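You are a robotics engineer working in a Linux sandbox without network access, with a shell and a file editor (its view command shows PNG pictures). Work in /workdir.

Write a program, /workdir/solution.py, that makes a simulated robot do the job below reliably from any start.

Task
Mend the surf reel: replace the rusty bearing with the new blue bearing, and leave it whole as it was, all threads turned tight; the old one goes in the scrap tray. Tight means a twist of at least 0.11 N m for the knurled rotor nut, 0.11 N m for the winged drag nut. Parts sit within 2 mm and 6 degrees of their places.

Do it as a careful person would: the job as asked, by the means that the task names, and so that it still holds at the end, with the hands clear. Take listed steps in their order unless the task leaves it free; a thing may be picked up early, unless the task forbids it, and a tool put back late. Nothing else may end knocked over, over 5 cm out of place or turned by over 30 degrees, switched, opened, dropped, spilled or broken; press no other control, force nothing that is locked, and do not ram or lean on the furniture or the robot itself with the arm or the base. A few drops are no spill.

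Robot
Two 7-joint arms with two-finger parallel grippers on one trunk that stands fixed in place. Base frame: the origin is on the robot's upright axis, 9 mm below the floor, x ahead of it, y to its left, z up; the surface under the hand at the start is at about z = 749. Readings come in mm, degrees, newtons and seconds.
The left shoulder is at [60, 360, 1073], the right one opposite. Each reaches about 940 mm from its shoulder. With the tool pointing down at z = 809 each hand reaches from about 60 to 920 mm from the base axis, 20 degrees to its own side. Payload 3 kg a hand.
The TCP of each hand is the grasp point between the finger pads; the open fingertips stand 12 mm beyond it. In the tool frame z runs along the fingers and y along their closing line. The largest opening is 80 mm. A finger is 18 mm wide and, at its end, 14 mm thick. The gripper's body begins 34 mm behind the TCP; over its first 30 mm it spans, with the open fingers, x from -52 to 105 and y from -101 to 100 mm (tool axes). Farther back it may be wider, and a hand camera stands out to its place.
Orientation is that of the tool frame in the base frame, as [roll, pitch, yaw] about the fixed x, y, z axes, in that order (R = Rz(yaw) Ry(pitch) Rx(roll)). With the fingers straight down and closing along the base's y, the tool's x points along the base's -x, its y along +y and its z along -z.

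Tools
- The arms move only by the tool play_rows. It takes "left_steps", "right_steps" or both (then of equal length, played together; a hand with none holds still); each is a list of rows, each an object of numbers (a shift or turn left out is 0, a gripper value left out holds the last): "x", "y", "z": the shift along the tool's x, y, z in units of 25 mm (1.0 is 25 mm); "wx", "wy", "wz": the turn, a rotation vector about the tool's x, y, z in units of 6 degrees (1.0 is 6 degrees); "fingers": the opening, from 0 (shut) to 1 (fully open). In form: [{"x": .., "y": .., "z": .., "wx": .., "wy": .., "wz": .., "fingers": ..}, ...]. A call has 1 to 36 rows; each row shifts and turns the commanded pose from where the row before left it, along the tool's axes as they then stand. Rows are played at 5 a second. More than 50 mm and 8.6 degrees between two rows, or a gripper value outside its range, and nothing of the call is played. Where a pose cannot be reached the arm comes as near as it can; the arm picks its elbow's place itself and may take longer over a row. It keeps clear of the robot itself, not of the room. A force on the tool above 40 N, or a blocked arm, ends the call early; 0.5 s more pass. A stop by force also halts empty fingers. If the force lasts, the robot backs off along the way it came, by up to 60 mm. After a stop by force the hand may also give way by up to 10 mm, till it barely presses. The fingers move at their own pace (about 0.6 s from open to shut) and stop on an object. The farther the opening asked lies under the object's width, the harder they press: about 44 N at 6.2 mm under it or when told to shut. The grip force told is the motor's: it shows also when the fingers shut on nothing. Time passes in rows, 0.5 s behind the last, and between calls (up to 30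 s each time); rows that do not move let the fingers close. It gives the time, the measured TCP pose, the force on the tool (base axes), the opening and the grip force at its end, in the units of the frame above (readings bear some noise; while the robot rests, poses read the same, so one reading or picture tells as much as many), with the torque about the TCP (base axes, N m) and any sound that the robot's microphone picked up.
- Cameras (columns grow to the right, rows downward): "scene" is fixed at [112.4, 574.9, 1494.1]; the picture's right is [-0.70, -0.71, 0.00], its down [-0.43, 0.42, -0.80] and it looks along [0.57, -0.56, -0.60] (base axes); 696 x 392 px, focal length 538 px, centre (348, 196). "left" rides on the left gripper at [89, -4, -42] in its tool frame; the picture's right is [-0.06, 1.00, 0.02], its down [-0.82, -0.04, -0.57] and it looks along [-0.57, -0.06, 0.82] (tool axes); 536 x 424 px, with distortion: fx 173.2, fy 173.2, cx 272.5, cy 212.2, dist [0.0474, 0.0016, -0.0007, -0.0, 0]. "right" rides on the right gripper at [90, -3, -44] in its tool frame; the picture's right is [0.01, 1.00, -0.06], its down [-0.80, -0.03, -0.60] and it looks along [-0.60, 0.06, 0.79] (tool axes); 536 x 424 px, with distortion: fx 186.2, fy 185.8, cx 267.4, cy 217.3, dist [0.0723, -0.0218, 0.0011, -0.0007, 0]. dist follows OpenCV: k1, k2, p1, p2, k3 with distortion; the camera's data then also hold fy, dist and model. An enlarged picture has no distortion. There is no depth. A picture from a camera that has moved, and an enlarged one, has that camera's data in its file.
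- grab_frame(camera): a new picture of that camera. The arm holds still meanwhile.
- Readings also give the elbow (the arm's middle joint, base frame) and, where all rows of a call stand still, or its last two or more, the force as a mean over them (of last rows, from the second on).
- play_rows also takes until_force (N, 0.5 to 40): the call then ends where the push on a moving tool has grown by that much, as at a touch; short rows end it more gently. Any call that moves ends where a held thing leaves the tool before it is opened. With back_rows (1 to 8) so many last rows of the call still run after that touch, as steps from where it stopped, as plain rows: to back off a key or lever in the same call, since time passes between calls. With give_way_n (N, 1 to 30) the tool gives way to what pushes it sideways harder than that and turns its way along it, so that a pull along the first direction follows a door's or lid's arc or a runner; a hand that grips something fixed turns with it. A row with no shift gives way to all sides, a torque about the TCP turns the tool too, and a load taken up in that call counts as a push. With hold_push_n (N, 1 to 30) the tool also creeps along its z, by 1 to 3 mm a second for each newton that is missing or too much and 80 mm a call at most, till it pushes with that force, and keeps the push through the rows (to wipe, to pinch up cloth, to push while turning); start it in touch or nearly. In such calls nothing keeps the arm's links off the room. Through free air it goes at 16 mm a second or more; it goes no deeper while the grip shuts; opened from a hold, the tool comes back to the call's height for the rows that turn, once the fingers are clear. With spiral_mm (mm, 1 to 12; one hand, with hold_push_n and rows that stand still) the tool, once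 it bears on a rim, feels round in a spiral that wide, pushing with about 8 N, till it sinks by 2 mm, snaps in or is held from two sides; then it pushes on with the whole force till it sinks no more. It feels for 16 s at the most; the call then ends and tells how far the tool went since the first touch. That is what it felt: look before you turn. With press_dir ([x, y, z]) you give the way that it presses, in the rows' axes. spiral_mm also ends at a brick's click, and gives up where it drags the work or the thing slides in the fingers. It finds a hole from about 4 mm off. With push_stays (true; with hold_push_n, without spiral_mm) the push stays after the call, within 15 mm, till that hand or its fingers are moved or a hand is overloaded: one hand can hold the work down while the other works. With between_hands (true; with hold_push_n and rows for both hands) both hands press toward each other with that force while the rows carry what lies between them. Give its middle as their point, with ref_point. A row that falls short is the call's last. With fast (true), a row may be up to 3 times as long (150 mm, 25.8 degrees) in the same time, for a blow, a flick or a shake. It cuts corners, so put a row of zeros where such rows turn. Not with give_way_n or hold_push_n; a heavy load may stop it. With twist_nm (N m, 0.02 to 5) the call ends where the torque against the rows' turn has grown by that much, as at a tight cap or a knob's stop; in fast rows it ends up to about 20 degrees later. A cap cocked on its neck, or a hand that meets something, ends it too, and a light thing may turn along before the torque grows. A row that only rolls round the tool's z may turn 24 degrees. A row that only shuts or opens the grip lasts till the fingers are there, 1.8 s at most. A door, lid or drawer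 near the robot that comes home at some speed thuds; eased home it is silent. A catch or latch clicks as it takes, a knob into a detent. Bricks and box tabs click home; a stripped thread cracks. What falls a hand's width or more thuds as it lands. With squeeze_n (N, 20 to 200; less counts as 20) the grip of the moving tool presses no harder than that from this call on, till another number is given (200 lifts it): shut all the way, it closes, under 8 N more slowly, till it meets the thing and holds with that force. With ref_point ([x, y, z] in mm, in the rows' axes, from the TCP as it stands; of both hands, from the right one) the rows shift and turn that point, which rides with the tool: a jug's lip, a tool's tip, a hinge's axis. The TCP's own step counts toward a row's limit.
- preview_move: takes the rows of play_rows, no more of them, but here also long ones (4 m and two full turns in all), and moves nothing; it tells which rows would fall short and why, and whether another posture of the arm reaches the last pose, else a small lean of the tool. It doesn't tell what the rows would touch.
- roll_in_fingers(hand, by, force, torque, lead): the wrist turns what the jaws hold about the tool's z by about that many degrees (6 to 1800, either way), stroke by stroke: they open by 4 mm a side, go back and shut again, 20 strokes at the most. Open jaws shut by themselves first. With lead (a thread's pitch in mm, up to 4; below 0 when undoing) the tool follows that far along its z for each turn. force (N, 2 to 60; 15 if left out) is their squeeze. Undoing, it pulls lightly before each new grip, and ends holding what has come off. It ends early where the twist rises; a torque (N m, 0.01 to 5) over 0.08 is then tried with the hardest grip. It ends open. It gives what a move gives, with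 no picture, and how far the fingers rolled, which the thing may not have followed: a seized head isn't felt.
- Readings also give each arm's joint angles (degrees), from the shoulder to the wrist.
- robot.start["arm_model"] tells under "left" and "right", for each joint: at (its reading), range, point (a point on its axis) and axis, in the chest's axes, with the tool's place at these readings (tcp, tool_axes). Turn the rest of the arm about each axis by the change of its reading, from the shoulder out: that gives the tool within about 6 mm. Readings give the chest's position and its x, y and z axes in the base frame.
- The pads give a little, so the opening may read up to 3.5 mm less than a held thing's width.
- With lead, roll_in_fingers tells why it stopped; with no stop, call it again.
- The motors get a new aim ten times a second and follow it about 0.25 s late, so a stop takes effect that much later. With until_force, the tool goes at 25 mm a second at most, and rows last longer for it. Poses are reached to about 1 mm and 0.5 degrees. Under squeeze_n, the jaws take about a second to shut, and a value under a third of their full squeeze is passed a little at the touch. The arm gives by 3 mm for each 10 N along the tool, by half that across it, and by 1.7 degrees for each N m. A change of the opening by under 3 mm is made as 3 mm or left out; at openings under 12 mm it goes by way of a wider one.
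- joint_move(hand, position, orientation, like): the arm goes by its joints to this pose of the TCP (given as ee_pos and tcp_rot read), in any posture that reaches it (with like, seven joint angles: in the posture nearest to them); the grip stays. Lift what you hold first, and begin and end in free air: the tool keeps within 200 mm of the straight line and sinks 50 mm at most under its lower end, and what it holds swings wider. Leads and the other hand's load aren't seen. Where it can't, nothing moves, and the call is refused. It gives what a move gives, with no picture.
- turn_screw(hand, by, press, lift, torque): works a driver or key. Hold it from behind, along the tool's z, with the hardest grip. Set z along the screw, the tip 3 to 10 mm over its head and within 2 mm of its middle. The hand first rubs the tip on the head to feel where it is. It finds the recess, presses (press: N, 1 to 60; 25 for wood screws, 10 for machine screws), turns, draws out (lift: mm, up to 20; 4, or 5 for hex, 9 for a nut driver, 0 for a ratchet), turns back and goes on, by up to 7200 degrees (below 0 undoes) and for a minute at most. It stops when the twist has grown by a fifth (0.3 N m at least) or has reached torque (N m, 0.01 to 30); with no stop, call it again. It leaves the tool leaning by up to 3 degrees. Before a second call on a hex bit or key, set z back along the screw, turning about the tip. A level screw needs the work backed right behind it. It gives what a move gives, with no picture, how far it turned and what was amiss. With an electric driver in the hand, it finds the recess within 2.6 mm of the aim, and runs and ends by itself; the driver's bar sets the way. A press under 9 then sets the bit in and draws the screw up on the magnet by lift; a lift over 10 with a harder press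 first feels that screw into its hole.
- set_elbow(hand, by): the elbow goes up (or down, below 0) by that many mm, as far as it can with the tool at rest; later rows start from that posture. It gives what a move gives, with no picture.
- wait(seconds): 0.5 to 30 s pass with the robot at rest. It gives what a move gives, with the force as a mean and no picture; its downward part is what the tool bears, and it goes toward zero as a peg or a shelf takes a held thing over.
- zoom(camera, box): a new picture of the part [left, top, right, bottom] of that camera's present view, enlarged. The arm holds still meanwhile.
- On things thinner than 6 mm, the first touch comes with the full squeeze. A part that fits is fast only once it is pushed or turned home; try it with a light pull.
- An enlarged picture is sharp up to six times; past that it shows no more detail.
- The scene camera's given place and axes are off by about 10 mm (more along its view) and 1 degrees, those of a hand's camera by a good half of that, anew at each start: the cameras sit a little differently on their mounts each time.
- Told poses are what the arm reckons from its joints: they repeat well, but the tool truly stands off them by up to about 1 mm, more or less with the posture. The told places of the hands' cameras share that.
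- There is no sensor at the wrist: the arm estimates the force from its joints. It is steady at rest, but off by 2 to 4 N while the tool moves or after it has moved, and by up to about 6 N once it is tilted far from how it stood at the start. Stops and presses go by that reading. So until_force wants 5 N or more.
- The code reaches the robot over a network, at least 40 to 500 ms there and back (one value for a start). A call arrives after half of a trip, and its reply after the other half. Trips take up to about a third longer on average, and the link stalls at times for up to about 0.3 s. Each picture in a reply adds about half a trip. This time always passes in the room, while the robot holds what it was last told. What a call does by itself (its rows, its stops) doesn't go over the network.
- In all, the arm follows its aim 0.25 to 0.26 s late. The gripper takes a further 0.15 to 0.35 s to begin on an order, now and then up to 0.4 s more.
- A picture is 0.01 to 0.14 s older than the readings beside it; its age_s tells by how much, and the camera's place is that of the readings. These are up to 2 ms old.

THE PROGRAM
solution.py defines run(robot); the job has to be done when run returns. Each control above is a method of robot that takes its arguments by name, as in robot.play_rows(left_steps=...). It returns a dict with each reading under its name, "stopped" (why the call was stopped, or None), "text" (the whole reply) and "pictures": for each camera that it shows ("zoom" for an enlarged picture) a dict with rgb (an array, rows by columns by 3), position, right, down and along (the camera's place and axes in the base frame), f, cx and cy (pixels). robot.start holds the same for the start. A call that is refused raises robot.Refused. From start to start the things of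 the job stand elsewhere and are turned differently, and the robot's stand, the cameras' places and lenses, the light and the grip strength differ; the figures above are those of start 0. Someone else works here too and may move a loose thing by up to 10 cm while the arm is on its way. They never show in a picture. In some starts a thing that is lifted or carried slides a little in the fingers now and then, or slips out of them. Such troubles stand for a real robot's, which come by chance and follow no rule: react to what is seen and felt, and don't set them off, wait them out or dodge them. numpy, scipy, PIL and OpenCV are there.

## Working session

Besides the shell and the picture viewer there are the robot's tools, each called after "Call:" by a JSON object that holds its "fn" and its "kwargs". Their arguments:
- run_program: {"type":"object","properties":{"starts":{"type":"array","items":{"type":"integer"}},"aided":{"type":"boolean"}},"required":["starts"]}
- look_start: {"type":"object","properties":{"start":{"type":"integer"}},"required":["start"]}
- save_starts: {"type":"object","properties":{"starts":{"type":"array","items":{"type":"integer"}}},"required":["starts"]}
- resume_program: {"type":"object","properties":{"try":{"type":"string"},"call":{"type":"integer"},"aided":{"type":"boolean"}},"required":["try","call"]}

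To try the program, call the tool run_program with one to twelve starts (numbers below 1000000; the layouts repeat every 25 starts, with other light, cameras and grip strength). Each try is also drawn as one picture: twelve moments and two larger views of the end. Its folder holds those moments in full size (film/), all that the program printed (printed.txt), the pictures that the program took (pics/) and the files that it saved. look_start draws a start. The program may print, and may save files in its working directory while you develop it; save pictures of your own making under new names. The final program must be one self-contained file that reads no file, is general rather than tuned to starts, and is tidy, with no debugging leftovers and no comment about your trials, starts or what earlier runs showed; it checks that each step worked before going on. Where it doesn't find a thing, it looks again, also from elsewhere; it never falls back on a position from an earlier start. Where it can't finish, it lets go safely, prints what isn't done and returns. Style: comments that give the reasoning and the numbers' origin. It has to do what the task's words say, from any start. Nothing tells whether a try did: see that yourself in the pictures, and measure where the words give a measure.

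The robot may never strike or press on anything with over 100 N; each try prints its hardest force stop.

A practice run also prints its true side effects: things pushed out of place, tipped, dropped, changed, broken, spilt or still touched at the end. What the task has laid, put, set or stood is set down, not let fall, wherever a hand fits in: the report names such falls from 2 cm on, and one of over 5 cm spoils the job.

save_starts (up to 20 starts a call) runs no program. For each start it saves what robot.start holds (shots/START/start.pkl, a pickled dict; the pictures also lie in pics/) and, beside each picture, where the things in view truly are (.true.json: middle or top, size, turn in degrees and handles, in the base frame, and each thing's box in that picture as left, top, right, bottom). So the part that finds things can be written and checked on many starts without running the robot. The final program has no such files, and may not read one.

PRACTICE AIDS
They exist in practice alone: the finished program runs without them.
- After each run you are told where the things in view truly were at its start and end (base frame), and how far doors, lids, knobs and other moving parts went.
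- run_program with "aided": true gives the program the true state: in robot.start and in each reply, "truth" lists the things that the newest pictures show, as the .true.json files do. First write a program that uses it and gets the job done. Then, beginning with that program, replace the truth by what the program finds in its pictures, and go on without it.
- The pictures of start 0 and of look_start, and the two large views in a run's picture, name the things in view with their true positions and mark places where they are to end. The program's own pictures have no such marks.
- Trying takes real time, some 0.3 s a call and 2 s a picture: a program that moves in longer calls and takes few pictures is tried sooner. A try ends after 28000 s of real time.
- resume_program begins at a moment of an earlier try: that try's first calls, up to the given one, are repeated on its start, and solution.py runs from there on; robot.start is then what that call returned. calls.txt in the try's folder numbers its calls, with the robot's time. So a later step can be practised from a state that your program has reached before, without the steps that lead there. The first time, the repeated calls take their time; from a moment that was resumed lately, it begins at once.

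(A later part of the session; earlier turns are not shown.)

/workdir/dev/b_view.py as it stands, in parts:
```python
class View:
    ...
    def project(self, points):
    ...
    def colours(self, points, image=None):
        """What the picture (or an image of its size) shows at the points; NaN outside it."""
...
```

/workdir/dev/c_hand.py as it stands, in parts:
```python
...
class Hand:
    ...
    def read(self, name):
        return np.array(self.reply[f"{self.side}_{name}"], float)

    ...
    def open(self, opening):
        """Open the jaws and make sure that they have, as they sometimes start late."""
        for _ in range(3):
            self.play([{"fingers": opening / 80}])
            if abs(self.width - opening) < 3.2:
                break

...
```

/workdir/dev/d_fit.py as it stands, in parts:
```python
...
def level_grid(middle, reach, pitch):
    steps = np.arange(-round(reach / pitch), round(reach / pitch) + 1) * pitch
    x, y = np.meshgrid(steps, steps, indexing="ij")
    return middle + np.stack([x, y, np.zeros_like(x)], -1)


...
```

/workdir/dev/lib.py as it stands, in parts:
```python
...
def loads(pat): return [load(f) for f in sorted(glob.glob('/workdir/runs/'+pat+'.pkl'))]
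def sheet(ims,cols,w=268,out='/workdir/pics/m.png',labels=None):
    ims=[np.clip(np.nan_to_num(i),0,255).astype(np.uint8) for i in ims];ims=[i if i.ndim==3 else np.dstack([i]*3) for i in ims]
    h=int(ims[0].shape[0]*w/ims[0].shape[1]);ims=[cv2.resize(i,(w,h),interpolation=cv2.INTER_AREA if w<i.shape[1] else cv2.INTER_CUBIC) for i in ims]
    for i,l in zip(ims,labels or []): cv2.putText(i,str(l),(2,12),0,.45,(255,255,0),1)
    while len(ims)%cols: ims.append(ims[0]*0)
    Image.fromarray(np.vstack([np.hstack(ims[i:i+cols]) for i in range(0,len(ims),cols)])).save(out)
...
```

Call:
{"fn": "run_program", "kwargs": {"starts": [0,1,2,3,4,5,6,7,8,9,10,11], "aided": true}}

```text
start 0: the program ran to its end; ended at 1588 s after 820 calls; force stops 3, the hardest at 40 N; side effects: none; picture: runs/054_start0/film.png
truly, at the start (base frame, mm): blue bearing middle [453.0, 65.0, 754.0], turned -21.0 degrees; surf reel rotor middle [607.0, 84.0, 861.0], turned -89.0 degrees; surf reel spool middle [599.0, 84.0, 881.0], turned -89.0 degrees; winged drag nut middle [599.0, 84.0, 915.0], turned -89.0 degrees; scrap tray top [666.0, -88.0, 753.0], turned -97.0 degrees
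truly, at the end (base frame, mm): surf reel rotor middle [607.0, 84.0, 861.0], turned -90.0 degrees; surf reel spool middle [599.0, 84.0, 881.0], turned -108.0 degrees; winged drag nut middle [599.0, 84.0, 915.0], turned 179.0 degrees; rusty bearing middle [665.0, -89.0, 758.0], turned -97.0 degrees; scrap tray top [666.0, -88.0, 753.0], turned -97.0 degrees; twin grip handle middle [428.0, -635.0, 764.0], turned -101.0 degrees; brass drive gear middle [428.0, -517.0, 754.0], turned -64.0 degrees; pinion gear middle [479.0, -505.0, 756.0], turned -137.0 degrees; scrap tray middle [666.0, -88.0, 760.0], turned -97.0 degrees
axis [598.7  84.2 749.1] slack 0.01 91.0 1.0 left
z 748.9
ALL DONE
0:23 1:42 2:189 3:221 4:232 5:264 6:295 7:561 8:604 9:640 10:721 11:781 12:846 13:887 14:925 15:1266 16:1297 17:1335 18:1372 19:1417 20:1562 21:1580

start 1: the program ran to its end; ended at 897 s after 448 calls; force stops 0; side effects: none; picture: runs/054_start1/film.png
truly, at the start (base frame, mm): blue bearing middle [498.0, 0.0, 746.0], turned 30.0 degrees; surf reel rotor middle [630.0, 60.0, 852.0], turned -93.0 degrees; surf reel spool middle [621.0, 60.0, 873.0], turned -93.0 degrees; winged drag nut middle [621.0, 60.0, 907.0], turned 178.0 degrees; scrap tray top [599.0, -73.0, 744.0], turned -78.0 degrees; red pawl middle [629.0, 322.0, 744.0], turned 52.0 degrees; pawl spring middle [669.0, 310.0, 744.0], turned 170.0 degrees; red pawl middle [651.0, 398.0, 744.0], turned -54.0 degrees
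truly, at the end (base frame, mm): blue bearing middle [498.0, 0.0, 746.0], turned 30.0 degrees; bearing retainer middle [422.0, -21.0, 745.0], turned -112.0 degrees; surf reel rotor middle [420.0, 159.0, 768.0], turned -90.0 degrees; clicker gear middle [452.0, 219.0, 743.0], turned -4.0 degrees; red spool shim middle [501.0, 180.0, 743.0], turned -3.0 degrees; surf reel spool middle [514.0, 50.0, 765.0], turned -89.0 degrees; knurled rotor nut middle [512.0, 239.0, 747.0], turned 34.0 degrees; winged drag nut middle [502.0, 110.0, 750.0], turned -180.0 degrees; rusty bearing middle [598.0, -74.0, 750.0], turned 80.0 degrees; scrap tray top [599.0, -73.0, 744.0], turned -78.0 degrees; scrap tray middle [599.0, -73.0, 751.0], turned -78.0 degrees; brass drive gear middle [398.0, -544.0, 745.0], turned -80.0 degrees; twin grip handle middle [463.0, -639.0, 755.0], turned -54.0 degrees; pinion gear middle [479.0, -545.0, 748.0], turned -120.0 degrees
axis [621.6  60.2 740.7] slack 0.71 178.0 -3.0 left
z 740.4
STUCK fit the blue bearing the blue bearing can't be picked up
0:21 1:39 2:167 3:198 4:208 5:240 6:275 7:547 8:591 9:627 10:702 11:763

start 2: the program ran to its end; ended at 980 s after 497 calls; force stops 2, the hardest at 40 N; side effects: none; picture: runs/054_start2/film.png
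truly, at the start (base frame, mm): blue bearing middle [625.0, -136.0, 742.0], turned 97.0 degrees; surf reel rotor middle [755.0, -117.0, 849.0], turned -91.0 degrees; surf reel spool middle [746.0, -117.0, 869.0], turned -91.0 degrees; winged drag nut middle [746.0, -117.0, 904.0], turned 61.0 degrees; scrap tray top [743.0, -273.0, 741.0], turned -87.0 degrees; red pawl middle [723.0, 106.0, 741.0], turned 62.0 degrees; pawl spring middle [762.0, 146.0, 741.0], turned 160.0 degrees; pawl spring middle [789.0, 229.0, 741.0], turned -114.0 degrees; bronze click wheel middle [674.0, 273.0, 740.0], turned -59.0 degrees; red pawl middle [734.0, 272.0, 741.0], turned 16.0 degrees; fly reel spool middle [868.0, 170.0, 757.0], turned -89.0 degrees
truly, at the end (base frame, mm): blue bearing middle [625.0, -136.0, 742.0], turned 97.0 degrees; bearing retainer middle [497.0, -267.0, 742.0], turned -99.0 degrees; surf reel rotor middle [564.0, -36.0, 765.0], turned -89.0 degrees; clicker gear middle [626.0, -266.0, 740.0], turned -178.0 degrees; red spool shim middle [626.0, -67.0, 739.0], turned -178.0 degrees; surf reel spool middle [536.0, -137.0, 761.0], turned -90.0 degrees; knurled rotor nut middle [567.0, -287.0, 743.0], turned -145.0 degrees; winged drag nut middle [606.0, -196.0, 746.0], turned 0.0 degrees; rusty bearing middle [793.0, -229.0, 748.0], turned 10.0 degrees; scrap tray top [742.0, -273.0, 741.0], turned -87.0 degrees; scrap tray middle [742.0, -273.0, 748.0], turned -87.0 degrees; red pawl middle [723.0, 106.0, 741.0], turned 62.0 degrees
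axis [ 746.4 -116.9  737.7] slack 0.30 61.0 -1.5 right
z 737.8
!! 771.8 11 tray heard: thud
!! 771.8 11 tray stopped in row 14 (right hand): the held thing left the tool; the comm
STUCK put the rusty bearing in the scrap tray the rusty bearing wasn't found
0:24 1:44 2:188 3:219 4:230 5:261 6:292 7:575 8:618 9:655 10:734

start 3: the program ran to its end; ended at 1830 s after 917 calls; force stops 19, the hardest at 49 N; side effects: none; picture: runs/054_start3/film.png
truly, at the start (base frame, mm): blue bearing middle [540.0, 143.0, 739.0], turned 134.0 degrees; surf reel rotor middle [661.0, 46.0, 845.0], turned -95.0 degrees; surf reel spool middle [652.0, 47.0, 866.0], turned -95.0 degrees; winged drag nut middle [652.0, 47.0, 901.0], turned -116.0 degrees; scrap tray top [618.0, -129.0, 737.0], turned -114.0 degrees; scrap tray middle [618.0, -129.0, 744.0], turned -114.0 degrees
truly, at the end (base frame, mm): surf reel rotor middle [661.0, 46.0, 845.0], turned -96.0 degrees; surf reel spool middle [653.0, 47.0, 866.0], turned -97.0 degrees; winged drag nut middle [652.0, 47.0, 900.0], turned 164.0 degrees; rusty bearing middle [617.0, -130.0, 743.0], turned -110.0 degrees; scrap tray top [618.0, -129.0, 737.0], turned -114.0 degrees; scrap tray middle [618.0, -129.0, 744.0], turned -114.0 degrees
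axis [652.5  47.1 734.2] slack 0.78 64.0 -5.0 left
z 733.9
!! 1547.2 18 shim stopped in row 3 (left hand): the held thing left the tool; the comman
ALL DONE
0:24 1:45 2:172 3:207 4:218 5:254 6:288 7:575 8:618 9:659 10:745 11:809 12:877 13:919 14:965 15:1456 16:1484 17:1518 18:1556 19:1592 20:1801 21:1821

start 4: the program ran to its end; ended at 1143 s after 593 calls; force stops 4, the hardest at 40 N; side effects: none; picture: runs/054_start4/film.png
truly, at the start (base frame, mm): blue bearing middle [756.0, 271.0, 737.0], turned 171.0 degrees; surf reel rotor middle [778.0, 163.0, 844.0], turned -83.0 degrees; surf reel spool middle [770.0, 162.0, 864.0], turned -83.0 degrees; winged drag nut middle [770.0, 162.0, 898.0], turned -83.0 degrees; scrap tray top [699.0, -6.0, 736.0], turned -68.0 degrees; scrap tray middle [699.0, -6.0, 743.0], turned -68.0 degrees
truly, at the end (base frame, mm): surf reel rotor middle [779.0, 162.0, 844.0], turned -83.0 degrees; clicker gear middle [591.0, 112.0, 735.0], turned 0.0 degrees; red spool shim middle [651.0, 111.0, 734.0], turned 0.0 degrees; surf reel spool middle [611.0, 262.0, 756.0], turned -90.0 degrees; knurled rotor nut middle [541.0, 141.0, 738.0], turned 34.0 degrees; winged drag nut middle [650.0, 182.0, 741.0], turned 180.0 degrees; rusty bearing middle [696.0, -7.0, 741.0], turned -79.0 degrees; scrap tray top [699.0, -6.0, 736.0], turned -68.0 degrees; scrap tray middle [699.0, -6.0, 743.0], turned -68.0 degrees
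axis [769.7 162.  732.2] slack 0.17 97.0 7.0 left
z 731.5
STUCK refit and tighten the rotor nut the rotor nut wasn't found
0:26 1:49 2:199 3:229 4:240 5:270 6:304 7:586 8:633 9:668 10:767 11:828 12:896 13:941 14:979

start 5: the program ran to its end; ended at 1608 s after 828 calls; force stops 1, the hardest at 40 N; side effects: none; picture: runs/054_start5/film.png
truly, at the start (base frame, mm): blue bearing middle [552.0, 162.0, 747.0], turned 173.0 degrees; surf reel rotor middle [583.0, 43.0, 853.0], turned -89.0 degrees; surf reel spool middle [575.0, 42.0, 874.0], turned -89.0 degrees; winged drag nut middle [575.0, 42.0, 909.0], turned -164.0 degrees; scrap tray top [549.0, -163.0, 745.0], turned -105.0 degrees; scrap tray middle [549.0, -163.0, 752.0], turned -105.0 degrees; pawl spring middle [640.0, 361.0, 745.0], turned -171.0 degrees; red pawl middle [503.0, 298.0, 745.0], turned 25.0 degrees; fly reel spool middle [735.0, 386.0, 761.0], turned -116.0 degrees; pawl spring middle [606.0, 429.0, 745.0], turned -162.0 degrees; red pawl middle [478.0, 398.0, 745.0], turned -19.0 degrees; surf reel leaflet middle [847.0, 5.0, 874.0], turned -87.0 degrees
truly, at the end (base frame, mm): surf reel rotor middle [583.0, 42.0, 853.0], turned -90.0 degrees; surf reel spool middle [575.0, 42.0, 874.0], turned -91.0 degrees; winged drag nut middle [575.0, 42.0, 908.0], turned 166.0 degrees; rusty bearing middle [548.0, -162.0, 751.0], turned 118.0 degrees; scrap tray top [549.0, -163.0, 745.0], turned -105.0 degrees; scrap tray middle [549.0, -163.0, 752.0], turned -105.0 degrees; brass drive gear middle [471.0, -566.0, 746.0], turned -98.0 degrees; red pawl middle [503.0, 298.0, 745.0], turned 25.0 degrees; twin grip handle middle [434.0, -716.0, 756.0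], turned -80.0 degrees
axis [574.9  42.1 742.1] slack 1.71 16.0 1.0 left
z 741.7
ALL DONE
0:22 1:48 2:162 3:194 4:205 5:236 6:267 7:545 8:600 9:637 10:716 11:780 12:848 13:895 14:934 15:1289 16:1323 17:1355 18:1398 19:1438 20:1580 21:1599

start 6: the program ran to its end; ended at 1573 s after 814 calls; force stops 5, the hardest at 40 N; side effects: none; picture: runs/054_start6/film.png
truly, at the start (base frame, mm): blue bearing middle [640.0, 92.0, 745.0], turned 73.0 degrees; surf reel rotor middle [538.0, 3.0, 852.0], turned -92.0 degrees; surf reel spool middle [530.0, 4.0, 872.0], turned -92.0 degrees; winged drag nut middle [530.0, 4.0, 907.0], turned 86.0 degrees; scrap tray top [476.0, -134.0, 743.0], turned -118.0 degrees; pawl spring middle [555.0, 265.0, 744.0], turned -150.0 degrees; red pawl middle [487.0, 296.0, 744.0], turned -14.0 degrees; pawl spring middle [555.0, 370.0, 744.0], turned 169.0 degrees; red pawl middle [479.0, 392.0, 744.0], turned -27.0 degrees; bronze click wheel middle [488.0, 436.0, 743.0], turned -97.0 degrees
truly, at the end (base frame, mm): blue bearing middle [530.0, 4.0, 833.0], turned 162.0 degrees; surf reel rotor middle [539.0, 3.0, 852.0], turned -92.0 degrees; surf reel spool middle [530.0, 3.0, 872.0], turned -95.0 degrees; winged drag nut middle [530.0, 4.0, 906.0], turned 164.0 degrees; rusty bearing middle [475.0, -135.0, 749.0], turned -141.0 degrees; scrap tray top [476.0, -134.0, 743.0], turned -118.0 degrees; scrap tray middle [476.0, -134.0, 751.0], turned -118.0 degrees; wooden grip middle [471.0, 495.0, 752.0], turned -120.0 degrees
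axis [530.    3.4 739.8] slack 1.49 86.0 -1.5 right
z 739.7
ALL DONE
0:22 1:43 2:167 3:197 4:207 5:238 6:272 7:544 8:591 9:628 10:710 11:774 12:850 13:895 14:936 15:1261 16:1270 17:1307 18:1348 19:1391 20:1544 21:1566

start 7: the program ran to its end; ended at 1902 s after 1009 calls; force stops 7, the hardest at 40 N; side effects: none; picture: runs/054_start7/film.png
truly, at the start (base frame, mm): blue bearing middle [615.0, -114.0, 745.0], turned 43.0 degrees; surf reel rotor middle [793.0, -79.0, 851.0], turned -85.0 degrees; surf reel spool middle [785.0, -80.0, 872.0], turned -85.0 degrees; winged drag nut middle [785.0, -80.0, 908.0], turned -112.0 degrees; scrap tray top [705.0, 85.0, 743.0], turned -166.0 degrees; scrap tray middle [705.0, 85.0, 750.0], turned -166.0 degrees; red pawl middle [721.0, 208.0, 743.0], turned 2.0 degrees; bronze click wheel middle [672.0, 314.0, 743.0], turned -89.0 degrees
truly, at the end (base frame, mm): blue bearing middle [785.0, -80.0, 833.0], turned -117.0 degrees; surf reel rotor middle [794.0, -79.0, 851.0], turned -85.0 degrees; red spool shim middle [785.0, -79.0, 869.0], turned 29.0 degrees; surf reel spool middle [580.0, -64.0, 764.0], turned 105.0 degrees; knurled rotor nut middle [785.0, -80.0, 852.0], turned 7.0 degrees; winged drag nut middle [675.0, -150.0, 749.0], turned 0.0 degrees; rusty bearing middle [703.0, 85.0, 749.0], turned -81.0 degrees; scrap tray top [705.0, 85.0, 743.0], turned -166.0 degrees; scrap tray middle [705.0, 85.0, 750.0], turned -166.0 degrees
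axis [784.8 -79.7 740.7] slack 1.84 68.0 5.0 right
z 739.7
!! 1658.8 18 shim heard: thud
!! 1658.8 18 shim stopped in row 19 (right hand): the held thing left the tool; the comm
!! 1746.9 19 spool stopped in row 4 (right hand): the held thing left the tool; the comma
STUCK refit the spool the spool wasn't found
0:23 1:44 2:169 3:200 4:212 5:243 6:275 7:593 8:641 9:679 10:762 11:830 12:905 13:947 14:986 15:1525 16:1535 17:1633 18:1720

start 8: the program ran to its end; ended at 1785 s after 883 calls; force stops 5, the hardest at 40 N; side effects: none; picture: runs/054_start8/film.png
truly, at the start (base frame, mm): blue bearing middle [670.0, 123.0, 746.0], turned -48.0 degrees; surf reel rotor middle [640.0, 13.0, 852.0], turned -89.0 degrees; surf reel spool middle [632.0, 13.0, 873.0], turned -89.0 degrees; winged drag nut middle [632.0, 13.0, 907.0], turned -89.0 degrees; scrap tray top [581.0, -152.0, 744.0], turned -83.0 degrees; scrap tray middle [581.0, -152.0, 751.0], turned -83.0 degrees; gear bridge middle [476.0, -456.0, 777.0], turned -46.0 degrees; red pawl middle [536.0, 300.0, 744.0], turned 27.0 degrees; red pawl middle [575.0, 341.0, 744.0], turned 19.0 degrees
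truly, at the end (base frame, mm): surf reel rotor middle [640.0, 12.0, 852.0], turned -90.0 degrees; surf reel spool middle [632.0, 13.0, 873.0], turned -46.0 degrees; winged drag nut middle [632.0, 13.0, 907.0], turned 172.0 degrees; rusty bearing middle [580.0, -152.0, 750.0], turned 107.0 degrees; scrap tray top [581.0, -152.0, 744.0], turned -83.0 degrees; scrap tray middle [581.0, -152.0, 751.0], turned -83.0 degrees; brass drive gear middle [457.0, -572.0, 745.0], turned -122.0 degrees
axis [631.7  12.6 741. ] slack 0.02 91.0 1.0 left
z 740.4
ALL DONE
0:24 1:48 2:199 3:231 4:242 5:274 6:305 7:587 8:630 9:668 10:752 11:816 12:892 13:944 14:981 15:1463 16:1498 17:1532 18:1571 19:1610 20:1757 21:1777

start 9: the program ran to its end; ended at 1719 s after 888 calls; force stops 7, the hardest at 40 N; side effects: none; picture: runs/054_start9/film.png
truly, at the start (base frame, mm): blue bearing middle [695.0, 79.0, 745.0], turned 93.0 degrees; surf reel rotor middle [771.0, -83.0, 851.0], turned -90.0 degrees; surf reel spool middle [762.0, -83.0, 872.0], turned -90.0 degrees; winged drag nut middle [762.0, -83.0, 907.0], turned 22.0 degrees; scrap tray top [767.0, -237.0, 743.0], turned -123.0 degrees
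truly, at the end (base frame, mm): blue bearing middle [763.0, -83.0, 833.0], turned 138.0 degrees; surf reel rotor middle [771.0, -83.0, 851.0], turned -91.0 degrees; surf reel spool middle [763.0, -83.0, 872.0], turned -93.0 degrees; winged drag nut middle [762.0, -83.0, 906.0], turned -16.0 degrees; rusty bearing middle [765.0, -237.0, 749.0], turned -67.0 degrees; scrap tray top [767.0, -237.0, 743.0], turned -123.0 degrees; scrap tray middle [767.0, -237.0, 750.0], turned -123.0 degrees
axis [762.2 -83.7 739.5] slack 1.73 23.0 0.5 right
z 739.7
ALL DONE
0:25 1:53 2:167 3:203 4:213 5:244 6:276 7:566 8:609 9:644 10:724 11:785 12:858 13:901 14:940 15:1260 16:1269 17:1424 18:1463 19:1538 20:1689 21:1711

start 10: the program ran to its end; ended at 697 s after 339 calls; force stops 0; side effects: none; picture: runs/054_start10/film.png
truly, at the start (base frame, mm): blue bearing middle [420.0, 100.0, 739.0], turned 65.0 degrees; surf reel rotor middle [550.0, 54.0, 846.0], turned -93.0 degrees; surf reel spool middle [542.0, 55.0, 866.0], turned -93.0 degrees; winged drag nut middle [542.0, 55.0, 901.0], turned -9.0 degrees; scrap tray top [491.0, -93.0, 738.0], turned -81.0 degrees; red pawl middle [535.0, 322.0, 738.0], turned 68.0 degrees; scrap tray middle [491.0, -93.0, 745.0], turned -81.0 degrees; gear cover middle [515.0, -441.0, 753.0], turned -66.0 degrees; red pawl middle [513.0, 393.0, 738.0], turned -7.0 degrees; pawl spring middle [639.0, 375.0, 738.0], turned 165.0 degrees; bronze click wheel middle [489.0, 434.0, 737.0], turned -52.0 degrees; fly reel spool middle [732.0, 368.0, 754.0], turned -158.0 degrees
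truly, at the end (base frame, mm): blue bearing middle [420.0, 100.0, 739.0], turned 65.0 degrees; surf reel rotor middle [320.0, 23.0, 762.0], turned -91.0 degrees; clicker gear middle [431.0, 214.0, 737.0], turned 1.0 degrees; red spool shim middle [322.0, 105.0, 736.0], turned 1.0 degrees; surf reel spool middle [402.0, 14.0, 758.0], turned -90.0 degrees; knurled rotor nut middle [361.0, 215.0, 740.0], turned 44.0 degrees; winged drag nut middle [392.0, 154.0, 743.0], turned -180.0 degrees; rusty bearing middle [542.0, 55.0, 827.0], turned -94.0 degrees; scrap tray top [491.0, -93.0, 738.0], turned -81.0 degrees; scrap tray middle [491.0, -93.0, 745.0], turned -81.0 degrees; twin grip handle middle [351.0, -605.0, 749.0], turned -140.0 degrees; pinion gear middle [448.0, -582.0, 741.0], turned -99.0 degrees
axis [542.5  54.1 735.3] slack 1.09 171.0 -3.5 left
z 734.0
STUCK take off the retainer the retainer won't come off
0:25 1:44 2:181 3:211 4:222 5:256 6:295 7:570 8:626

start 11: the program ran to its end; ended at 974 s after 489 calls; force stops 0; side effects: none; picture: runs/054_start11/film.png
truly, at the start (base frame, mm): blue bearing middle [662.0, 402.0, 752.0], turned -20.0 degrees; surf reel rotor middle [794.0, 155.0, 859.0], turned -86.0 degrees; surf reel spool middle [786.0, 154.0, 879.0], turned -86.0 degrees; winged drag nut middle [786.0, 154.0, 915.0], turned 108.0 degrees; scrap tray top [582.0, 244.0, 751.0], turned 108.0 degrees; scrap tray middle [582.0, 244.0, 758.0], turned 108.0 degrees; red pawl middle [695.0, 434.0, 751.0], turned 34.0 degrees
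truly, at the end (base frame, mm): surf reel rotor middle [794.0, 154.0, 859.0], turned -86.0 degrees; clicker gear middle [676.0, 35.0, 750.0], turned 1.0 degrees; red spool shim middle [656.0, 334.0, 749.0], turned 2.0 degrees; surf reel spool middle [596.0, 104.0, 771.0], turned -89.0 degrees; knurled rotor nut middle [786.0, 154.0, 865.0], turned -100.0 degrees; winged drag nut middle [665.0, 164.0, 756.0], turned -180.0 degrees; rusty bearing middle [581.0, 243.0, 756.0], turned 138.0 degrees; scrap tray top [582.0, 244.0, 751.0], turned 108.0 degrees; scrap tray middle [582.0, 244.0, 758.0], turned 108.0 degrees
axis [785.7 153.7 748.5] slack 1.23 108.0 4.0 left
z 747.8
STUCK refit and tighten the rotor nut the fingers don't get down to the rotor nut
0:24 1:51 2:171 3:202 4:214 5:244 6:275 7:543 8:585 9:621 10:702 11:764 12:830 13:873 14:911
```

```bash
cd /workdir; cat > dev/tr.sh <<'EOF'
# usage: tr.sh run start step [grep -v pattern]
awk "/===== $3 /{f=1} /===== $(($3+1)) /{f=0} f" /workdir/runs/$1_start$2/trace.txt | grep -v "${4:-XXXX}" | sed -e 's/ Tz=.*//; s/  */ /g; s/\[ /[/g; s/ t=[0-9.]*//; s/ -> / /; s/; the commanded.*//; s/stopped in row/stop/; s/the force on the tool/force/; s/ g=[0-9]*//' | cut -c1-150
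EOF
echo "## 1"; sh dev/tr.sh 054 1 12 "move\|roll\|settle\|travel\|ring\|sight" | head -20; echo "## 10"; sh dev/tr.sh 054 10 9 "roll\|settle\|feel" | head -24; echo "## 11"; sh dev/tr.sh 054 11 15 "settle\|feel\|ring" | tail -22
```

```text
## 1
 | stop 32 (left hand): force changed by as much as was asked
 | stop 6 (left hand): force changed by as much as was asked
 feel False #389 l at=[-124.3 -59.5 45.9] y=0 l=0 w=31.7 F=[0.1 0.4 0.6]
 | stop 31 (left hand): force changed by as much as was asked
 | stop 6 (left hand): force changed by as much as was asked
 feel False #400 l at=[-124.4 -59.6 45.8] y=0 l=0 w=31.7 F=[0.3 -0.3 0.3]
 | stop 32 (left hand): force changed by as much as was asked
 | stop 5 (left hand): force changed by as much as was asked
 feel False #411 l at=[-125. -60.2 45.9] y=-15 l=0 w=31.7 F=[0. -0.4 0.1]
 | stop 32 (left hand): force changed by as much as was asked
 | stop 5 (left hand): force changed by as much as was asked
 feel False #422 l at=[-124.4 -59.3 46. ] y=-15 l=0 w=31.7 F=[-0.1 0.9 0.5]
 | stop 32 (left hand): force changed by as much as was asked
 | stop 5 (left hand): force changed by as much as was asked
 feel False #433 l at=[-124. -60.1 45.7] y=-30 l=0 w=31.7 F=[-1.8 0.1 0.8]
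 | stop 32 (left hand): force changed by as much as was asked
 | stop 5 (left hand): force changed by as much as was asked
 feel False #444 l at=[-124. -60.3 45.8] y=-30 l=0 w=31.7 F=[-1. 0.1 0.9]
## 10
===== 9 take off the retainer
 travel 0.0 True #298 l at=[-138.6 8.2 350.7] y=0 l=0 w=16.2 F=[-0.4 2.1 1.8]
 TRUTH None surf reel rotor [7.5 -0.1 112. ] [-222.5 -31.1 28. ] -91.0 0
 TRUTH None rusty bearing None [-0.5 0.9 93. ] -93.0 0
 move -137.4 -35 True #303 l at=[0.3 -1. 114.8] y=-137 l=-35 w=43.2 F=[-0.1 0.3 1.1]
 travel -137.4 -35 43 True #303 l at=[0.3 -1. 114.8] y=-137 l=-35 w=43.2 F=[-0.1 0.3 1.1]
 move True #304 l at=[-0.8 -0.3 114.9] y=-137 l=-35 w=43.2 F=[0.1 -0.5 2.8]
 move True #305 l at=[-0.8 -0.3 114.9] y=-137 l=-35 w=43.2 F=[0.4 -0.4 2.9]
 move True #306 l at=[1. 0.4 114.8] y=-137 l=-35 w=43.2 F=[0.1 0.3 2.6]
 move True #307 l at=[-0.7 -0. 114.6] y=-137 l=-35 w=43.2 F=[0.1 -0.3 1.8]
 move True #308 l at=[0.4 -0.4 114.9] y=-137 l=-35 w=43.2 F=[0.8 -1.1 1.5]
 move -137.4 -35 True #309 l at=[0.3 -0.1 90.9] y=-137 l=-35 w=43.2 F=[0.6 0.5 1.4]
 grip retainer 200 False #310 l at=[-0.1 0.5 90.9] y=-137 l=-35 w=20.4 F=[-1.8 2. 2.2]
 pick retainer -137.4 False #311 l at=[-0.1 0.4 91. ] y=-137 l=-35 w=43.2 F=[0.5 -0.8 1.4]
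 move -137.4 -35 True #314 l at=[0.1 0.2 115.3] y=-137 l=-35 w=43.2 F=[0.6 1.2 1.6]
 travel -137.4 -35 43 True #314 l at=[0.1 0.2 115.3] y=-137 l=-35 w=43.2 F=[0.6 1.2 1.6]
 move -137.4 -35 True #315 l at=[0.6 0.4 90.5] y=-137 l=-35 w=43.2 F=[-0.4 0.5 2.2]
 move True #316 l at=[-0.2 -0.6 91.8] y=-137 l=-35 w=43.2 F=[-0.5 -0.3 2.9]
 move True #317 l at=[0.6 0.3 90.6] y=-137 l=-35 w=43.2 F=[-0.5 -0.8 2.8]
 move True #318 l at=[-1. -0.2 90.8] y=-137 l=-35 w=43.2 F=[-0.9 -0.1 2.2]
 move True #319 l at=[0.5 0.3 91.8] y=-137 l=-35 w=43.2 F=[0. 0.5 1.5]
 move True #320 l at=[-0.2 -0.6 90.4] y=-137 l=-35 w=43.2 F=[-0.1 0.3 2.8]
 move True #321 l at=[-0.4 0.7 90.6] y=-137 l=-35 w=43.2 F=[-0.2 -0.4 2.5]
 grip retainer 200 False #322 l at=[-0.4 0.6 90.8] y=-137 l=-35 w=20.4 F=[-1.2 0.5 2.7]
## 11
 fetch rotor nut None #466 l at=[-189. 210.9 0. ] y=0 l=0 w=19.2 F=[-0.3 -0.2 -0.1]
 move -41.0 0.0 True #468 l at=[-0. 0. 168.3] y=-41 l=0 w=19.2 F=[1.6 1.3 -1.7]
 travel -41.0 0.0 True #468 l at=[-0. 0. 168.3] y=-41 l=0 w=19.2 F=[1.6 1.3 -1.7]
 TRUTH None knurled rotor nut [-189.7 210.3 5.2] [0.3 0.3 174.2] -11.0 1
 move -41.0 0.0 True #471 l at=[-0. 0. 159.5] y=-41 l=0 w=19.2 F=[-0.2 0.5 0. ]
 | stop 13 (left hand): force changed by as much as was asked
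 move -41.0 0.0 False #472 l at=[0.4 0. 112.1] y=-41 l=0 w=19.2 F=[1.1 0.4 -0.3]
 move -41.0 0.0 True #473 l at=[0.6 -0.1 115. ] y=-41 l=0 w=19.2 F=[2. 0.3 -0.9]
 move -41.0 0.0 True #474 l at=[-0.3 -0.3 112.3] y=-41 l=0 w=19.2 F=[0.2 0.6 2.2]
 roll -90 -0.6 True #475 l at=[-0.2 -0.1 111.8] y=-131 l=0 w=19.2 F=[1.1 0.4 3.8]
 move -86.0 25 True #479 l at=[-0.5 -0.1 145.5] y=-86 l=25 w=24.2 F=[0.5 1.3 0.6]
 travel -86.0 25 25 True #479 l at=[-0.5 -0.1 145.5] y=-86 l=25 w=24.2 F=[0.5 1.3 0.6]
 move True #480 l at=[0.4 -0. 144.6] y=-86 l=25 w=24.2 F=[0.5 -0.2 1. ]
 move -86.0 25 True #481 l at=[0.1 0.3 118.2] y=-86 l=25 w=24.2 F=[1.3 2.1 -0.4]
 move True #482 l at=[-0. 0.2 116. ] y=-86 l=25 w=24.2 F=[0.3 0.3 0.7]
 move True #483 l at=[-0. 0.1 114.6] y=-86 l=25 w=24.2 F=[1.1 1. 1.9]
 move True #484 l at=[0.1 0.1 114.6] y=-86 l=25 w=24.2 F=[-0.1 1. 5.5]
 move True #485 l at=[0.5 1.9 112.3] y=-86 l=25 w=24.2 F=[-0.2 3.8 3.4]
 press 9 860.3 False #485 l at=[0.5 1.9 112.3] y=-86 l=25 w=24.2 F=[-0.2 3.8 3.4]
 move True #486 l at=[0.3 -0.1 188.8] y=-86 l=25 w=24.2 F=[1.5 2.1 -1.6]
 travel 0.0 True #487 l at=[-139.6 -9.6 349.4] y=0 l=0 w=24.2 F=[1.3 0.6 -0.9]
 TRUTH None knurled rotor nut [0.3 0.3 174.2] [0.3 0.3 117.2] -100.0 0
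```

```bash
cd /workdir && echo "## 4"; sh dev/tr.sh 054 4 15 "move\|roll\|settle\|travel\|TRUTH" | head -12; for s in 0 2 3 4 5 6 7 8 9; do echo "## $s"; awk '/=====/{st=$2} /\| stopped/ && !/as much as was asked/ && !/twist|torque/{printf "%s ", st}' runs/054_start$s/trace.txt; echo; done; grep -h "|" runs/054_start*/trace.txt | sed 's/row [0-9]*/row/; s/left\b hand\|right hand//; s/[0-9.]\+/N/g' | sort | uniq -c | sort -rn | cut -c1-260
```

```text
## 4
===== 15 refit and tighten the rotor nut
 ring rotor nut [-228.7 -20.4 0. ] 0.88
 ring rotor nut [-228.4 -20.5 0. ] 0.35
 sight rotor nut False #481 l at=[-230.1 -20.6 190.5] y=-180 l=0 w=16.0 F=[0.1 0.3 0.4]
 ring rotor nut [-229.2 -20.5 0. ] 0.92
 ring rotor nut [-228.7 -20.3 -0. ] 0.88
 ring rotor nut [-228.5 -20.7 0. ] 0.44
 sight rotor nut False #490 l at=[-228.9 -20.9 190.5] y=-180 l=0 w=16.0 F=[0.4 -0.7 -0.9]
 ring rotor nut [-57.3 -120.5 0. ] 0.16
 ring rotor nut [-183.8 108.7 0. ] 0.15
 ring rotor nut [-110.7 -140.4 0. ] 0.23
 ring rotor nut [-49.4 247.4 0. ] 0.02
## 0
12 15 15 
## 2
7 7 11 
## 3
15 15 15 15 15 15 15 15 15 15 15 15 15 15 15 15 15 15 15 18 
## 4
7 7 7 13 
## 5
15 
## 6
7 7 7 13 15 
## 7
7 7 7 7 7 15 15 18 19 
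## 8
13 15 15 15 15 
## 9
7 7 7 7 7 15 15 
     84       | stopped in row (): the torque grew by the amount asked; the commanded pose is now the measured one
     81       | stopped in row (): the force on the tool changed by as much as was asked; the commanded pose now lies on the row's line, as far along as the tool got
     53       | stopped in row (): the force on the tool passed its limit at N N (the readings are from after the stop); the commanded pose is now the measured one
      4       | stopped in row (): the held thing left the tool; the commanded pose is now the measured one
      2       | heard: thud
```

```bash
cd /workdir && grep -h "TRUTH.*reel spool\|=====" runs/054_start1/trace.txt | grep -v fly | cut -c1-120; echo "## 10"; sh dev/tr.sh 054 10 8 "roll\|settle\|feel" | tail -14; echo "## 7"; sh dev/tr.sh 054 7 18 "roll\|settle\|feel\|ring\|travel\|move True" | head -40;  sh dev/tr.sh 054 7 19 "roll\|settle\|feel\|travel\|move True" | head -32
```

```text
===== 0 find the reel
   TRUTH None surf reel spool None -> [621.  60. 873.] -93.0 0
===== 1 find the blue bearing and the scrap tray
===== 2 take off the drag nut
===== 3 take off the spool
===== 4 feel the shaft
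===== 5 take off the shim
   TRUTH None surf reel spool [ -0.6  -0.2 132.6] -> [-200.6    9.8   24.6] -90.0 0
===== 6 take off the clicker gear
===== 7 take off the rotor nut
===== 8 take off the rotor
===== 9 take off the retainer
===== 10 take off the rusty bearing
===== 11 put the rusty bearing in the scrap tray
   TRUTH None surf reel spool [-200.6    9.8   24.6] -> [-106.6  -10.2   24.6] -89.0 0
===== 12 fit the blue bearing
## 10
 grip rotor 200 True #287 l at=[0.5 1.2 84.1] y=-4 l=0 w=7.2 F=[0. 7.7 5.4]
 pick rotor -3.5 True #287 l at=[0.1 1.2 84. ] y=-4 l=0 w=7.2 F=[0. 7.7 5.4]
 | stop 4 (left hand): force changed by as much as was asked
 move -3.5 0.0 False #288 l at=[-0.9 0.6 85.2] y=-4 l=0 w=7.2 F=[1.2 3.7 -0.7]
 move -3.5 0.0 True #289 l at=[-0.4 0.2 85.1] y=-4 l=0 w=7.2 F=[-3.3 7.4 3.8]
 | stop 5 (left hand): force changed by as much as was asked
 move -3.5 0.0 False #290 l at=[0.1 -0.5 87.1] y=-4 l=0 w=7.2 F=[1.1 4.9 0.2]
 move -3.5 0.0 True #291 l at=[0.1 0. 85.1] y=-4 l=0 w=7.2 F=[0.2 7.6 2.5]
 move -3.5 0.0 True #293 l at=[0.3 -0.7 171.3] y=-4 l=0 w=7.2 F=[0.2 2.1 -0.6]
 move 0.0 0.0 True #295 l at=[-230.9 -30.7 12.7] y=0 l=0 w=7.2 F=[-0.4 2.5 -1.1]
 travel 0.0 0.0 True #295 l at=[-230.9 -30.7 12.7] y=0 l=0 w=7.2 F=[-0.4 2.5 -1.1]
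 move 0.0 0.0 True #296 l at=[-230.6 -31.3 -0.1] y=0 l=0 w=7.2 F=[-0.8 2.2 1.5]
 lower rotor 0.0 True #296 l at=[-230.6 -31.3 -0.1] y=0 l=0 w=7.2 F=[-0.8 2.2 1.5]
 set_down rotor True #297 l at=[-230.5 -31.3 -0.1] y=0 l=0 w=16.2 F=[-0.8 2.4 1.8]
## 7
===== 18 refit the shim
 TRUTH None clicker gear [-0.8 -0.3 171.3] [0.2 -0.3 123.3] -86.0 0
 sight shim True #829 r at=[-120.4 9.9 189.8] y=0 l=0 w=24.0 F=[0.9 0.5 -0.3]
 move 0.0 0.0 True #833 r at=[-120.6 10.4 9.1] y=0 l=0 w=30.0 F=[0. 0.9 1. ]
 move 0.0 0.0 True #834 r at=[-120.6 10.1 0.1] y=0 l=0 w=30.0 F=[0.3 0. 0.9]
 grip shim 200 True #835 r at=[-120.5 10.1 -0.2] y=0 l=0 w=20.2 F=[0.2 0.3 0.8]
 pick shim 0.0 True #835 r at=[-120.1 10.1 -0. ] y=0 l=0 w=20.2 F=[0.2 0.3 0.8]
 fetch shim None #835 r at=[-120.1 10.1 -0. ] y=0 l=0 w=20.2 F=[0.2 0.3 0.8]
 | heard: thud
 | stop 19 (right hand): the held thing left the tool
 move 95.0 0.0 True #838 r at=[0.2 -0.1 168.8] y=95 l=0 w=0.0 F=[0.7 0.8 0.6]
 TRUTH None red spool shim [-120.8 10.7 2.3] [-110.8 12.7 2.3] -66.0 0
 | stop 7 (right hand): force changed by as much as was asked
 move 95.0 0.0 False #841 r at=[0.1 -0.2 165.7] y=95 l=0 w=0.0 F=[0.6 0.5 1.4]
 move 95.0 0.0 True #842 r at=[-0.1 0.9 168.8] y=95 l=0 w=0.0 F=[-0.2 -0.4 -0.1]
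 | stop 6 (right hand): force changed by as much as was asked
 move 95.0 0.0 False #843 r at=[-0.1 0.8 165.7] y=95 l=0 w=0.0 F=[-0.6 0.3 0.9]
 move 95.0 0.0 True #846 r at=[-0.2 -0.4 136.2] y=95 l=0 w=30.0 F=[1. -1.2 0.4]
 move 95.0 0.0 True #847 r at=[-0.1 -0.5 126.9] y=95 l=0 w=30.0 F=[0. 0.1 0.9]
 grip shim 200 False #848 r at=[0.3 -0.6 127. ] y=95 l=0 w=5.5 F=[2.3 0.4 1.2]
 pick shim 95.0 False #849 r at=[0.3 -0.6 126.9] y=95 l=0 w=29.5 F=[0.5 0.3 1.1]
 move 95.0 0.0 True #850 r at=[0.6 -0.6 172.1] y=95 l=0 w=29.5 F=[0.7 -0.2 0.8]
 sight shim True #856 r at=[-119.9 10.4 189.8] y=0 l=0 w=29.5 F=[0.7 0.4 -0.4]
 move 0.0 0.0 True #860 r at=[-110.7 13.5 9.2] y=0 l=0 w=29.5 F=[1.1 1.5 1. ]
 move 0.0 0.0 True #861 r at=[-110.6 14.2 0.8] y=0 l=0 w=29.5 F=[1.3 -0.8 2.5]
 move True #862 r at=[-111.5 14. -0.4] y=0 l=0 w=29.5 F=[1.5 -0.2 2.3]
 move True #863 r at=[-110.3 12.8 -0.5] y=0 l=0 w=29.5 F=[1.7 -1.4 0.5]
 move True #864 r at=[-111.3 13.7 0.7] y=0 l=0 w=29.5 F=[2.6 -0.4 0.8]
 move True #865 r at=[-110.4 14. -0.5] y=0 l=0 w=29.5 F=[1.3 -0.8 1.3]
 move True #866 r at=[-111.1 12.6 -0.5] y=0 l=0 w=29.5 F=[1.7 -0.7 1.6]
 move True #867 r at=[-110.3 13.9 0.8] y=0 l=0 w=29.5 F=[0.9 -1.2 1.7]
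 grip shim 200 True #868 r at=[-110.3 13.8 0.7] y=0 l=0 w=20.5 F=[0.8 -1.3 1.7]
 pick shim 0.0 True #868 r at=[-110.8 13.8 0. ] y=0 l=0 w=20.5 F=[0.8 -1.3 1.7]
 fetch shim None #868 r at=[-110.8 13.8 0. ] y=0 l=0 w=20.5 F=[0.8 -1.3 1.7]
 move 95.0 0.0 True #870 r at=[0.7 -0.6 169.3] y=95 l=0 w=20.5 F=[1. 0.7 2. ]
 TRUTH None red spool shim [-110.8 12.7 2.3] [1.2 -0.3 171.3] 28.0 1
 move True #873 r at=[0.3 -0.9 169. ] y=95 l=0 w=20.5 F=[1.1 1.4 1.5]
 move True #874 r at=[-0.2 0.7 168.9] y=95 l=0 w=20.5 F=[0.4 1.7 1.2]
 move True #875 r at=[0. -0.5 168.8] y=95 l=0 w=20.5 F=[-0.3 1.9 1. ]
 move True #876 r at=[-0.1 -0.4 168.9] y=95 l=0 w=20.5 F=[-0.2 1.7 0.9]
===== 19 refit the spool
 TRUTH None red spool shim [1.2 -0.3 171.3] [0.2 0.7 129.3] 29.0 0
 ring spool [-192.2 -111.6 0. ] 0.96
 ring spool [-192.7 -111.3 0. ] 0.78
 sight spool True #885 r at=[-190.5 -119.4 190.7] y=0 l=0 w=30.5 F=[-0.3 0.3 0.1]
 move -30.0 0.0 True #888 r at=[-193.4 -110.5 15.6] y=-30 l=0 w=69.5 F=[0.5 0. 1.7]
 move True #889 r at=[-192.7 -110.9 14.8] y=-30 l=0 w=69.5 F=[0.6 0.7 1.4]
 move True #890 r at=[-192.7 -110.9 15.2] y=-30 l=0 w=69.5 F=[0.9 0.4 1.4]
 move True #891 r at=[-192.5 -111.9 14.8] y=-30 l=0 w=69.5 F=[0.7 0. 1.9]
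 move -30.0 0.0 True #892 r at=[-192.2 -111.6 -0.6] y=-30 l=0 w=69.5 F=[-0.1 0.2 2.1]
 grip spool 200 True #893 r at=[-192.2 -111.5 -0.5] y=-30 l=0 w=53.5 F=[-0.2 0. 2.2]
 pick spool -30.0 True #893 r at=[-192.4 -111.4 0. ] y=-30 l=0 w=53.5 F=[-0.2 0. 2.2]
 fetch spool None #893 r at=[-192.4 -111.4 0. ] y=-30 l=0 w=53.5 F=[-0.2 0. 2.2]
 | stop 4 (right hand): the held thing left the tool
 move 5.0 0.0 True #896 r at=[-0.1 -0. 169.1] y=5 l=0 w=0.0 F=[0. 0.5 2. ]
 TRUTH None surf reel spool [-192.8 -111.3 24.3] [-204.8 15.7 24.3] 105.0 180
 move 5.0 0.0 True #899 r at=[-0.1 0.3 160.1] y=5 l=0 w=0.0 F=[1.1 0.1 2.2]
 | stop 11 (right hand): force changed by as much as was asked
 move 5.0 0.0 False #900 r at=[0.1 -0.3 127.4] y=5 l=0 w=0.0 F=[0.7 -1.1 1.1]
 move 5.0 0.0 True #901 r at=[-0.1 0.3 130.3] y=5 l=0 w=0.0 F=[1. -0.7 0.5]
 | stop 5 (right hand): force changed by as much as was asked
 move 5.0 0.0 False #902 r at=[-0.2 -0. 127.6] y=5 l=0 w=0.0 F=[0.1 0.2 0.7]
 move 5.0 0.0 True #905 r at=[0. 0.3 122.3] y=5 l=0 w=70.0 F=[1.1 1.3 0.6]
 move 5.0 0.0 True #906 r at=[0. 0.3 107.4] y=5 l=0 w=70.0 F=[0.6 -0.7 -0.1]
 grip spool 200 False #907 r at=[0.1 -0.3 107.3] y=5 l=0 w=5.5 F=[0.4 -2.6 1.2]
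 pick spool 5.0 False #908 r at=[0.2 -0.2 107.5] y=5 l=0 w=70.0 F=[0.9 -0.5 1.4]
 move 5.0 0.0 True #909 r at=[-0.3 0.6 172. ] y=5 l=0 w=70.0 F=[1.1 -1. 0.9]
 ring spool [-179. -96.3 0. ] 0.03
 ring spool [-195.8 -124.9 0. ] 0.01
 sight spool False #915 r at=[-192.5 -110.9 191. ] y=180 l=0 w=70.0 F=[0.9 0.3 0.7]
 TRUTH None scrap tray None [-79.8 164.7 3.3] -166.0 None
 ring spool [-142.7 -72.2 0. ] 0.09
```

```bash
cd /workdir && echo "## 3"; sh dev/tr.sh 054 3 15 "roll\|settle\|feel\|ring\|travel" | sed -n '18,50p'; sh dev/tr.sh 054 3 18 "roll\|settle\|feel\|ring\|travel\|move True" 
```

```text
## 3
 move -50.0 0.0 True #496 l at=[0.2 -0.2 113.1] y=-50 l=0 w=19.2 F=[-0.2 -0.8 3.3]
 move -95.0 25 True #501 l at=[-0.2 -0.7 145.2] y=-95 l=25 w=24.2 F=[0. -2.6 2.1]
 move True #502 l at=[-0.3 0.1 145.5] y=-95 l=25 w=24.2 F=[0.7 -2.3 0.5]
 move -95.0 25 True #503 l at=[-0.4 0.1 118.3] y=-95 l=25 w=24.2 F=[0.2 -2.4 -1.1]
 move True #504 l at=[-0.3 -0. 116.2] y=-95 l=25 w=24.2 F=[0.6 -3.1 -0.2]
 move True #505 l at=[0.1 0.4 114.8] y=-95 l=25 w=24.2 F=[-0.3 -2.1 1.9]
 move True #506 l at=[0.6 1.6 112.9] y=-95 l=25 w=24.2 F=[0. -0.1 4. ]
 move True #507 l at=[0.6 1.8 112.9] y=-95 l=25 w=24.2 F=[-0.8 0.5 6.4]
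 press 9 846.4 True #507 l at=[0.6 1.8 112.9] y=-95 l=25 w=24.2 F=[-0.8 0.5 6.4]
 grip rotor nut True #509 l at=[-0.4 0.5 114.1] y=-51 l=25 w=19.2 F=[1.2 0.1 0.6]
 move -139.0 True #510 l at=[0.8 0.9 113.8] y=-139 l=25 w=19.2 F=[2.5 2. 2.1]
 grip rotor nut True #513 l at=[-0.6 0.6 113.9] y=-51 l=25 w=19.5 F=[1.7 -1.3 3. ]
 move -139.0 True #514 l at=[0.9 1. 113.9] y=-139 l=25 w=19.5 F=[2.8 -1.1 0.1]
 grip rotor nut True #517 l at=[-0.4 0.4 114.1] y=-51 l=25 w=19.5 F=[-3.4 0.9 2.1]
 move -139.0 True #518 l at=[0.7 0.7 114.1] y=-139 l=25 w=19.2 F=[2.2 0.8 2.7]
 | stop 15 (left hand): force passed its limit at 40 N (the readings are from after the stop)
 grip rotor nut True #521 l at=[-0.3 0.3 114.9] y=-51 l=25 w=19.5 F=[0.9 -2.1 0.2]
 move -139.0 True #522 l at=[0.7 0.4 114.8] y=-139 l=25 w=19.5 F=[1.3 -0.4 2.6]
 | stop 15 (left hand): force passed its limit at 40 N (the readings are from after the stop)
 grip rotor nut True #525 l at=[0. 0.3 114.9] y=-51 l=25 w=19.5 F=[1.5 -1.3 1. ]
 move -139.0 True #526 l at=[0.4 0.5 114.6] y=-139 l=25 w=19.5 F=[-0.1 0.5 5.2]
 grip rotor nut True #529 l at=[-0.1 0.2 114.7] y=-51 l=25 w=19.5 F=[-0.7 -2.6 4.5]
 move -139.0 True #530 l at=[0.5 0.4 114.7] y=-139 l=25 w=19.5 F=[-0.2 0.7 5.4]
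 | stop 15 (left hand): force passed its limit at 40 N (the readings are from after the stop)
 grip rotor nut True #533 l at=[-0. 0.1 115.3] y=-51 l=25 w=19.5 F=[1.2 -2.4 -0.3]
 move -139.0 True #534 l at=[0.2 0.4 114.9] y=-139 l=25 w=19.5 F=[-2.9 -0.6 5.5]
 grip rotor nut True #537 l at=[-0.2 0.4 114.7] y=-51 l=25 w=19.5 F=[-0.3 -1.4 2.2]
 | stop 3 (left hand): the torque grew by the amount asked
 move -139.0 False #538 l at=[-0.1 0.6 114.7] y=-67 l=25 w=19.5 F=[1.2 -3.9 0.7]
 | stop 6 (left hand): force passed its limit at 40 N (the readings are from after the stop)
 grip rotor nut True #541 l at=[0.5 -0.3 115.8] y=-51 l=25 w=19.5 F=[1.2 -1.7 2.3]
 | stop 12 (left hand): the torque grew by the amount asked
 move -139.0 False #542 l at=[-0.3 -0.1 115.6] y=-139 l=25 w=19.5 F=[-0.6 -2.2 1.5]
===== 18 refit the shim
 TRUTH None clicker gear [1.5 -0.1 172.1] [0.5 -0.1 123.1] -94.0 0
 sight shim True #755 l at=[-120.1 -40.6 189.8] y=0 l=0 w=24.2 F=[-0.1 -1.3 0.4]
 move 0.0 0.0 True #759 l at=[-119.9 -40.4 9.4] y=0 l=0 w=30.2 F=[-1.2 -1.5 1.4]
 move True #760 l at=[-120.1 -39.5 9.2] y=0 l=0 w=30.2 F=[-0.3 -2.6 1.2]
 move 0.0 0.0 True #761 l at=[-119.7 -39.6 0.1] y=0 l=0 w=30.2 F=[0.1 -1.8 0.9]
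 grip shim 200 True #762 l at=[-119.7 -39.6 0.1] y=0 l=0 w=20.3 F=[0.1 -1.8 0.9]
 pick shim 0.0 True #762 l at=[-119.9 -39.6 0. ] y=0 l=0 w=20.3 F=[0.1 -1.8 0.9]
 fetch shim None #762 l at=[-119.9 -39.6 0. ] y=0 l=0 w=20.3 F=[0.1 -1.8 0.9]
 | stop 3 (left hand): the held thing left the tool
 move -95.0 0.0 False #764 l at=[0.4 0.3 178.1] y=-95 l=0 w=0.0 F=[1.7 -0.2 1.1]
 move -95.0 0.0 True #767 l at=[0.3 -0.1 136.3] y=-95 l=0 w=29.9 F=[-0.2 -1.1 1.5]
 move -95.0 0.0 True #768 l at=[0.5 -0.1 127.5] y=-95 l=0 w=29.9 F=[1.4 -0.8 1.5]
 grip shim 200 True #769 l at=[0.4 -0.1 127.5] y=-95 l=0 w=20.5 F=[1.6 -1.3 1.2]
 pick shim -95.0 True #769 l at=[0.4 -0. 127. ] y=-95 l=0 w=20.5 F=[1.6 -1.3 1.2]
```

```bash
cd /workdir && ls runs/054_start4 | grep _15 | head -4; ls runs/054_start10 | tail -5; ls runs/054_start7 | grep _19 | head -30 | tr '\n' ' '; python3 - <<'EOF'
exec(open('/workdir/dev/lib.py').read())
ims=[d['view'].rgb for d in loads('054_start4/v*_15*')[:2]]
def crop(d,p,r):
    g=level_grid(np.array(p,float),r,r/150); return d['view'].colours(g)[::-1,::-1]
def best(pat,p,n=1):
    L=loads(pat); sc=[]
    for d in L:
        v=d['view'];u=v.project(np.array(p,float)); ok=(20<u[0]<516)and(20<u[1]<400)
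        sc.append(ok*v.focal[0]/np.linalg.norm(v.eye-p))
    return [L[i] for i in np.argsort(sc)[::-1][:n]]
ims=[cv2.resize(i[:,57:478],(301,301)) for i in ims]
ims+=[crop(d,(580,-64,775),60) for d in best('054_start7/v*_19*',(580,-64,764),2)]
ims+=[crop(d,(793,-229,748),50) for d in best('054_start2/v*_11*',(793,-229,748),4)[1:3]]
d=loads('054_start10/v*end')[0]
ims+=[crop(d,(320,23,760),70),crop(d,(542,55,830),120)]
sheet(ims,4,300)
EOF
```

```text
v038_15-nut.pkl
v039_15-nut.pkl
v040_15-nut.pkl
v041_15-nut.pkl
v016_08-rotor.pkl
v017_08-rotor.pkl
v018_08-rotor.pkl
v019_09-retainer.pkl
v020_end.pkl
v054_19-spool.pkl v055_19-spool.pkl v057_19-spool.pkl v058_19-spool.pkl v059_19-spool.pkl v060_19-spool.pkl v061_19-spool.pkl v062_19-spool.pkl v063_19-spool.pkl v064_19-spool.pkl v065_19-spool.pkl v066_19-spool.pkl v067_19-spool.pkl v068_19-spool.pkl v069_19-spool.pkl v070_19-spool.pkl v071_19-spool.pkl v072_19-spool.pkl v073_19-spool.pkl v074_19-spool.pkl v075_19-spool.pkl v076_19-spool.pkl v077_19-spool.pkl v078_19-spool.pkl v079_19-spool.pkl v080_19-spool.pkl v081_19-spool.pkl v082_19-spool.pkl v083_19-spool.pkl v084_19-spool.pkl 
```

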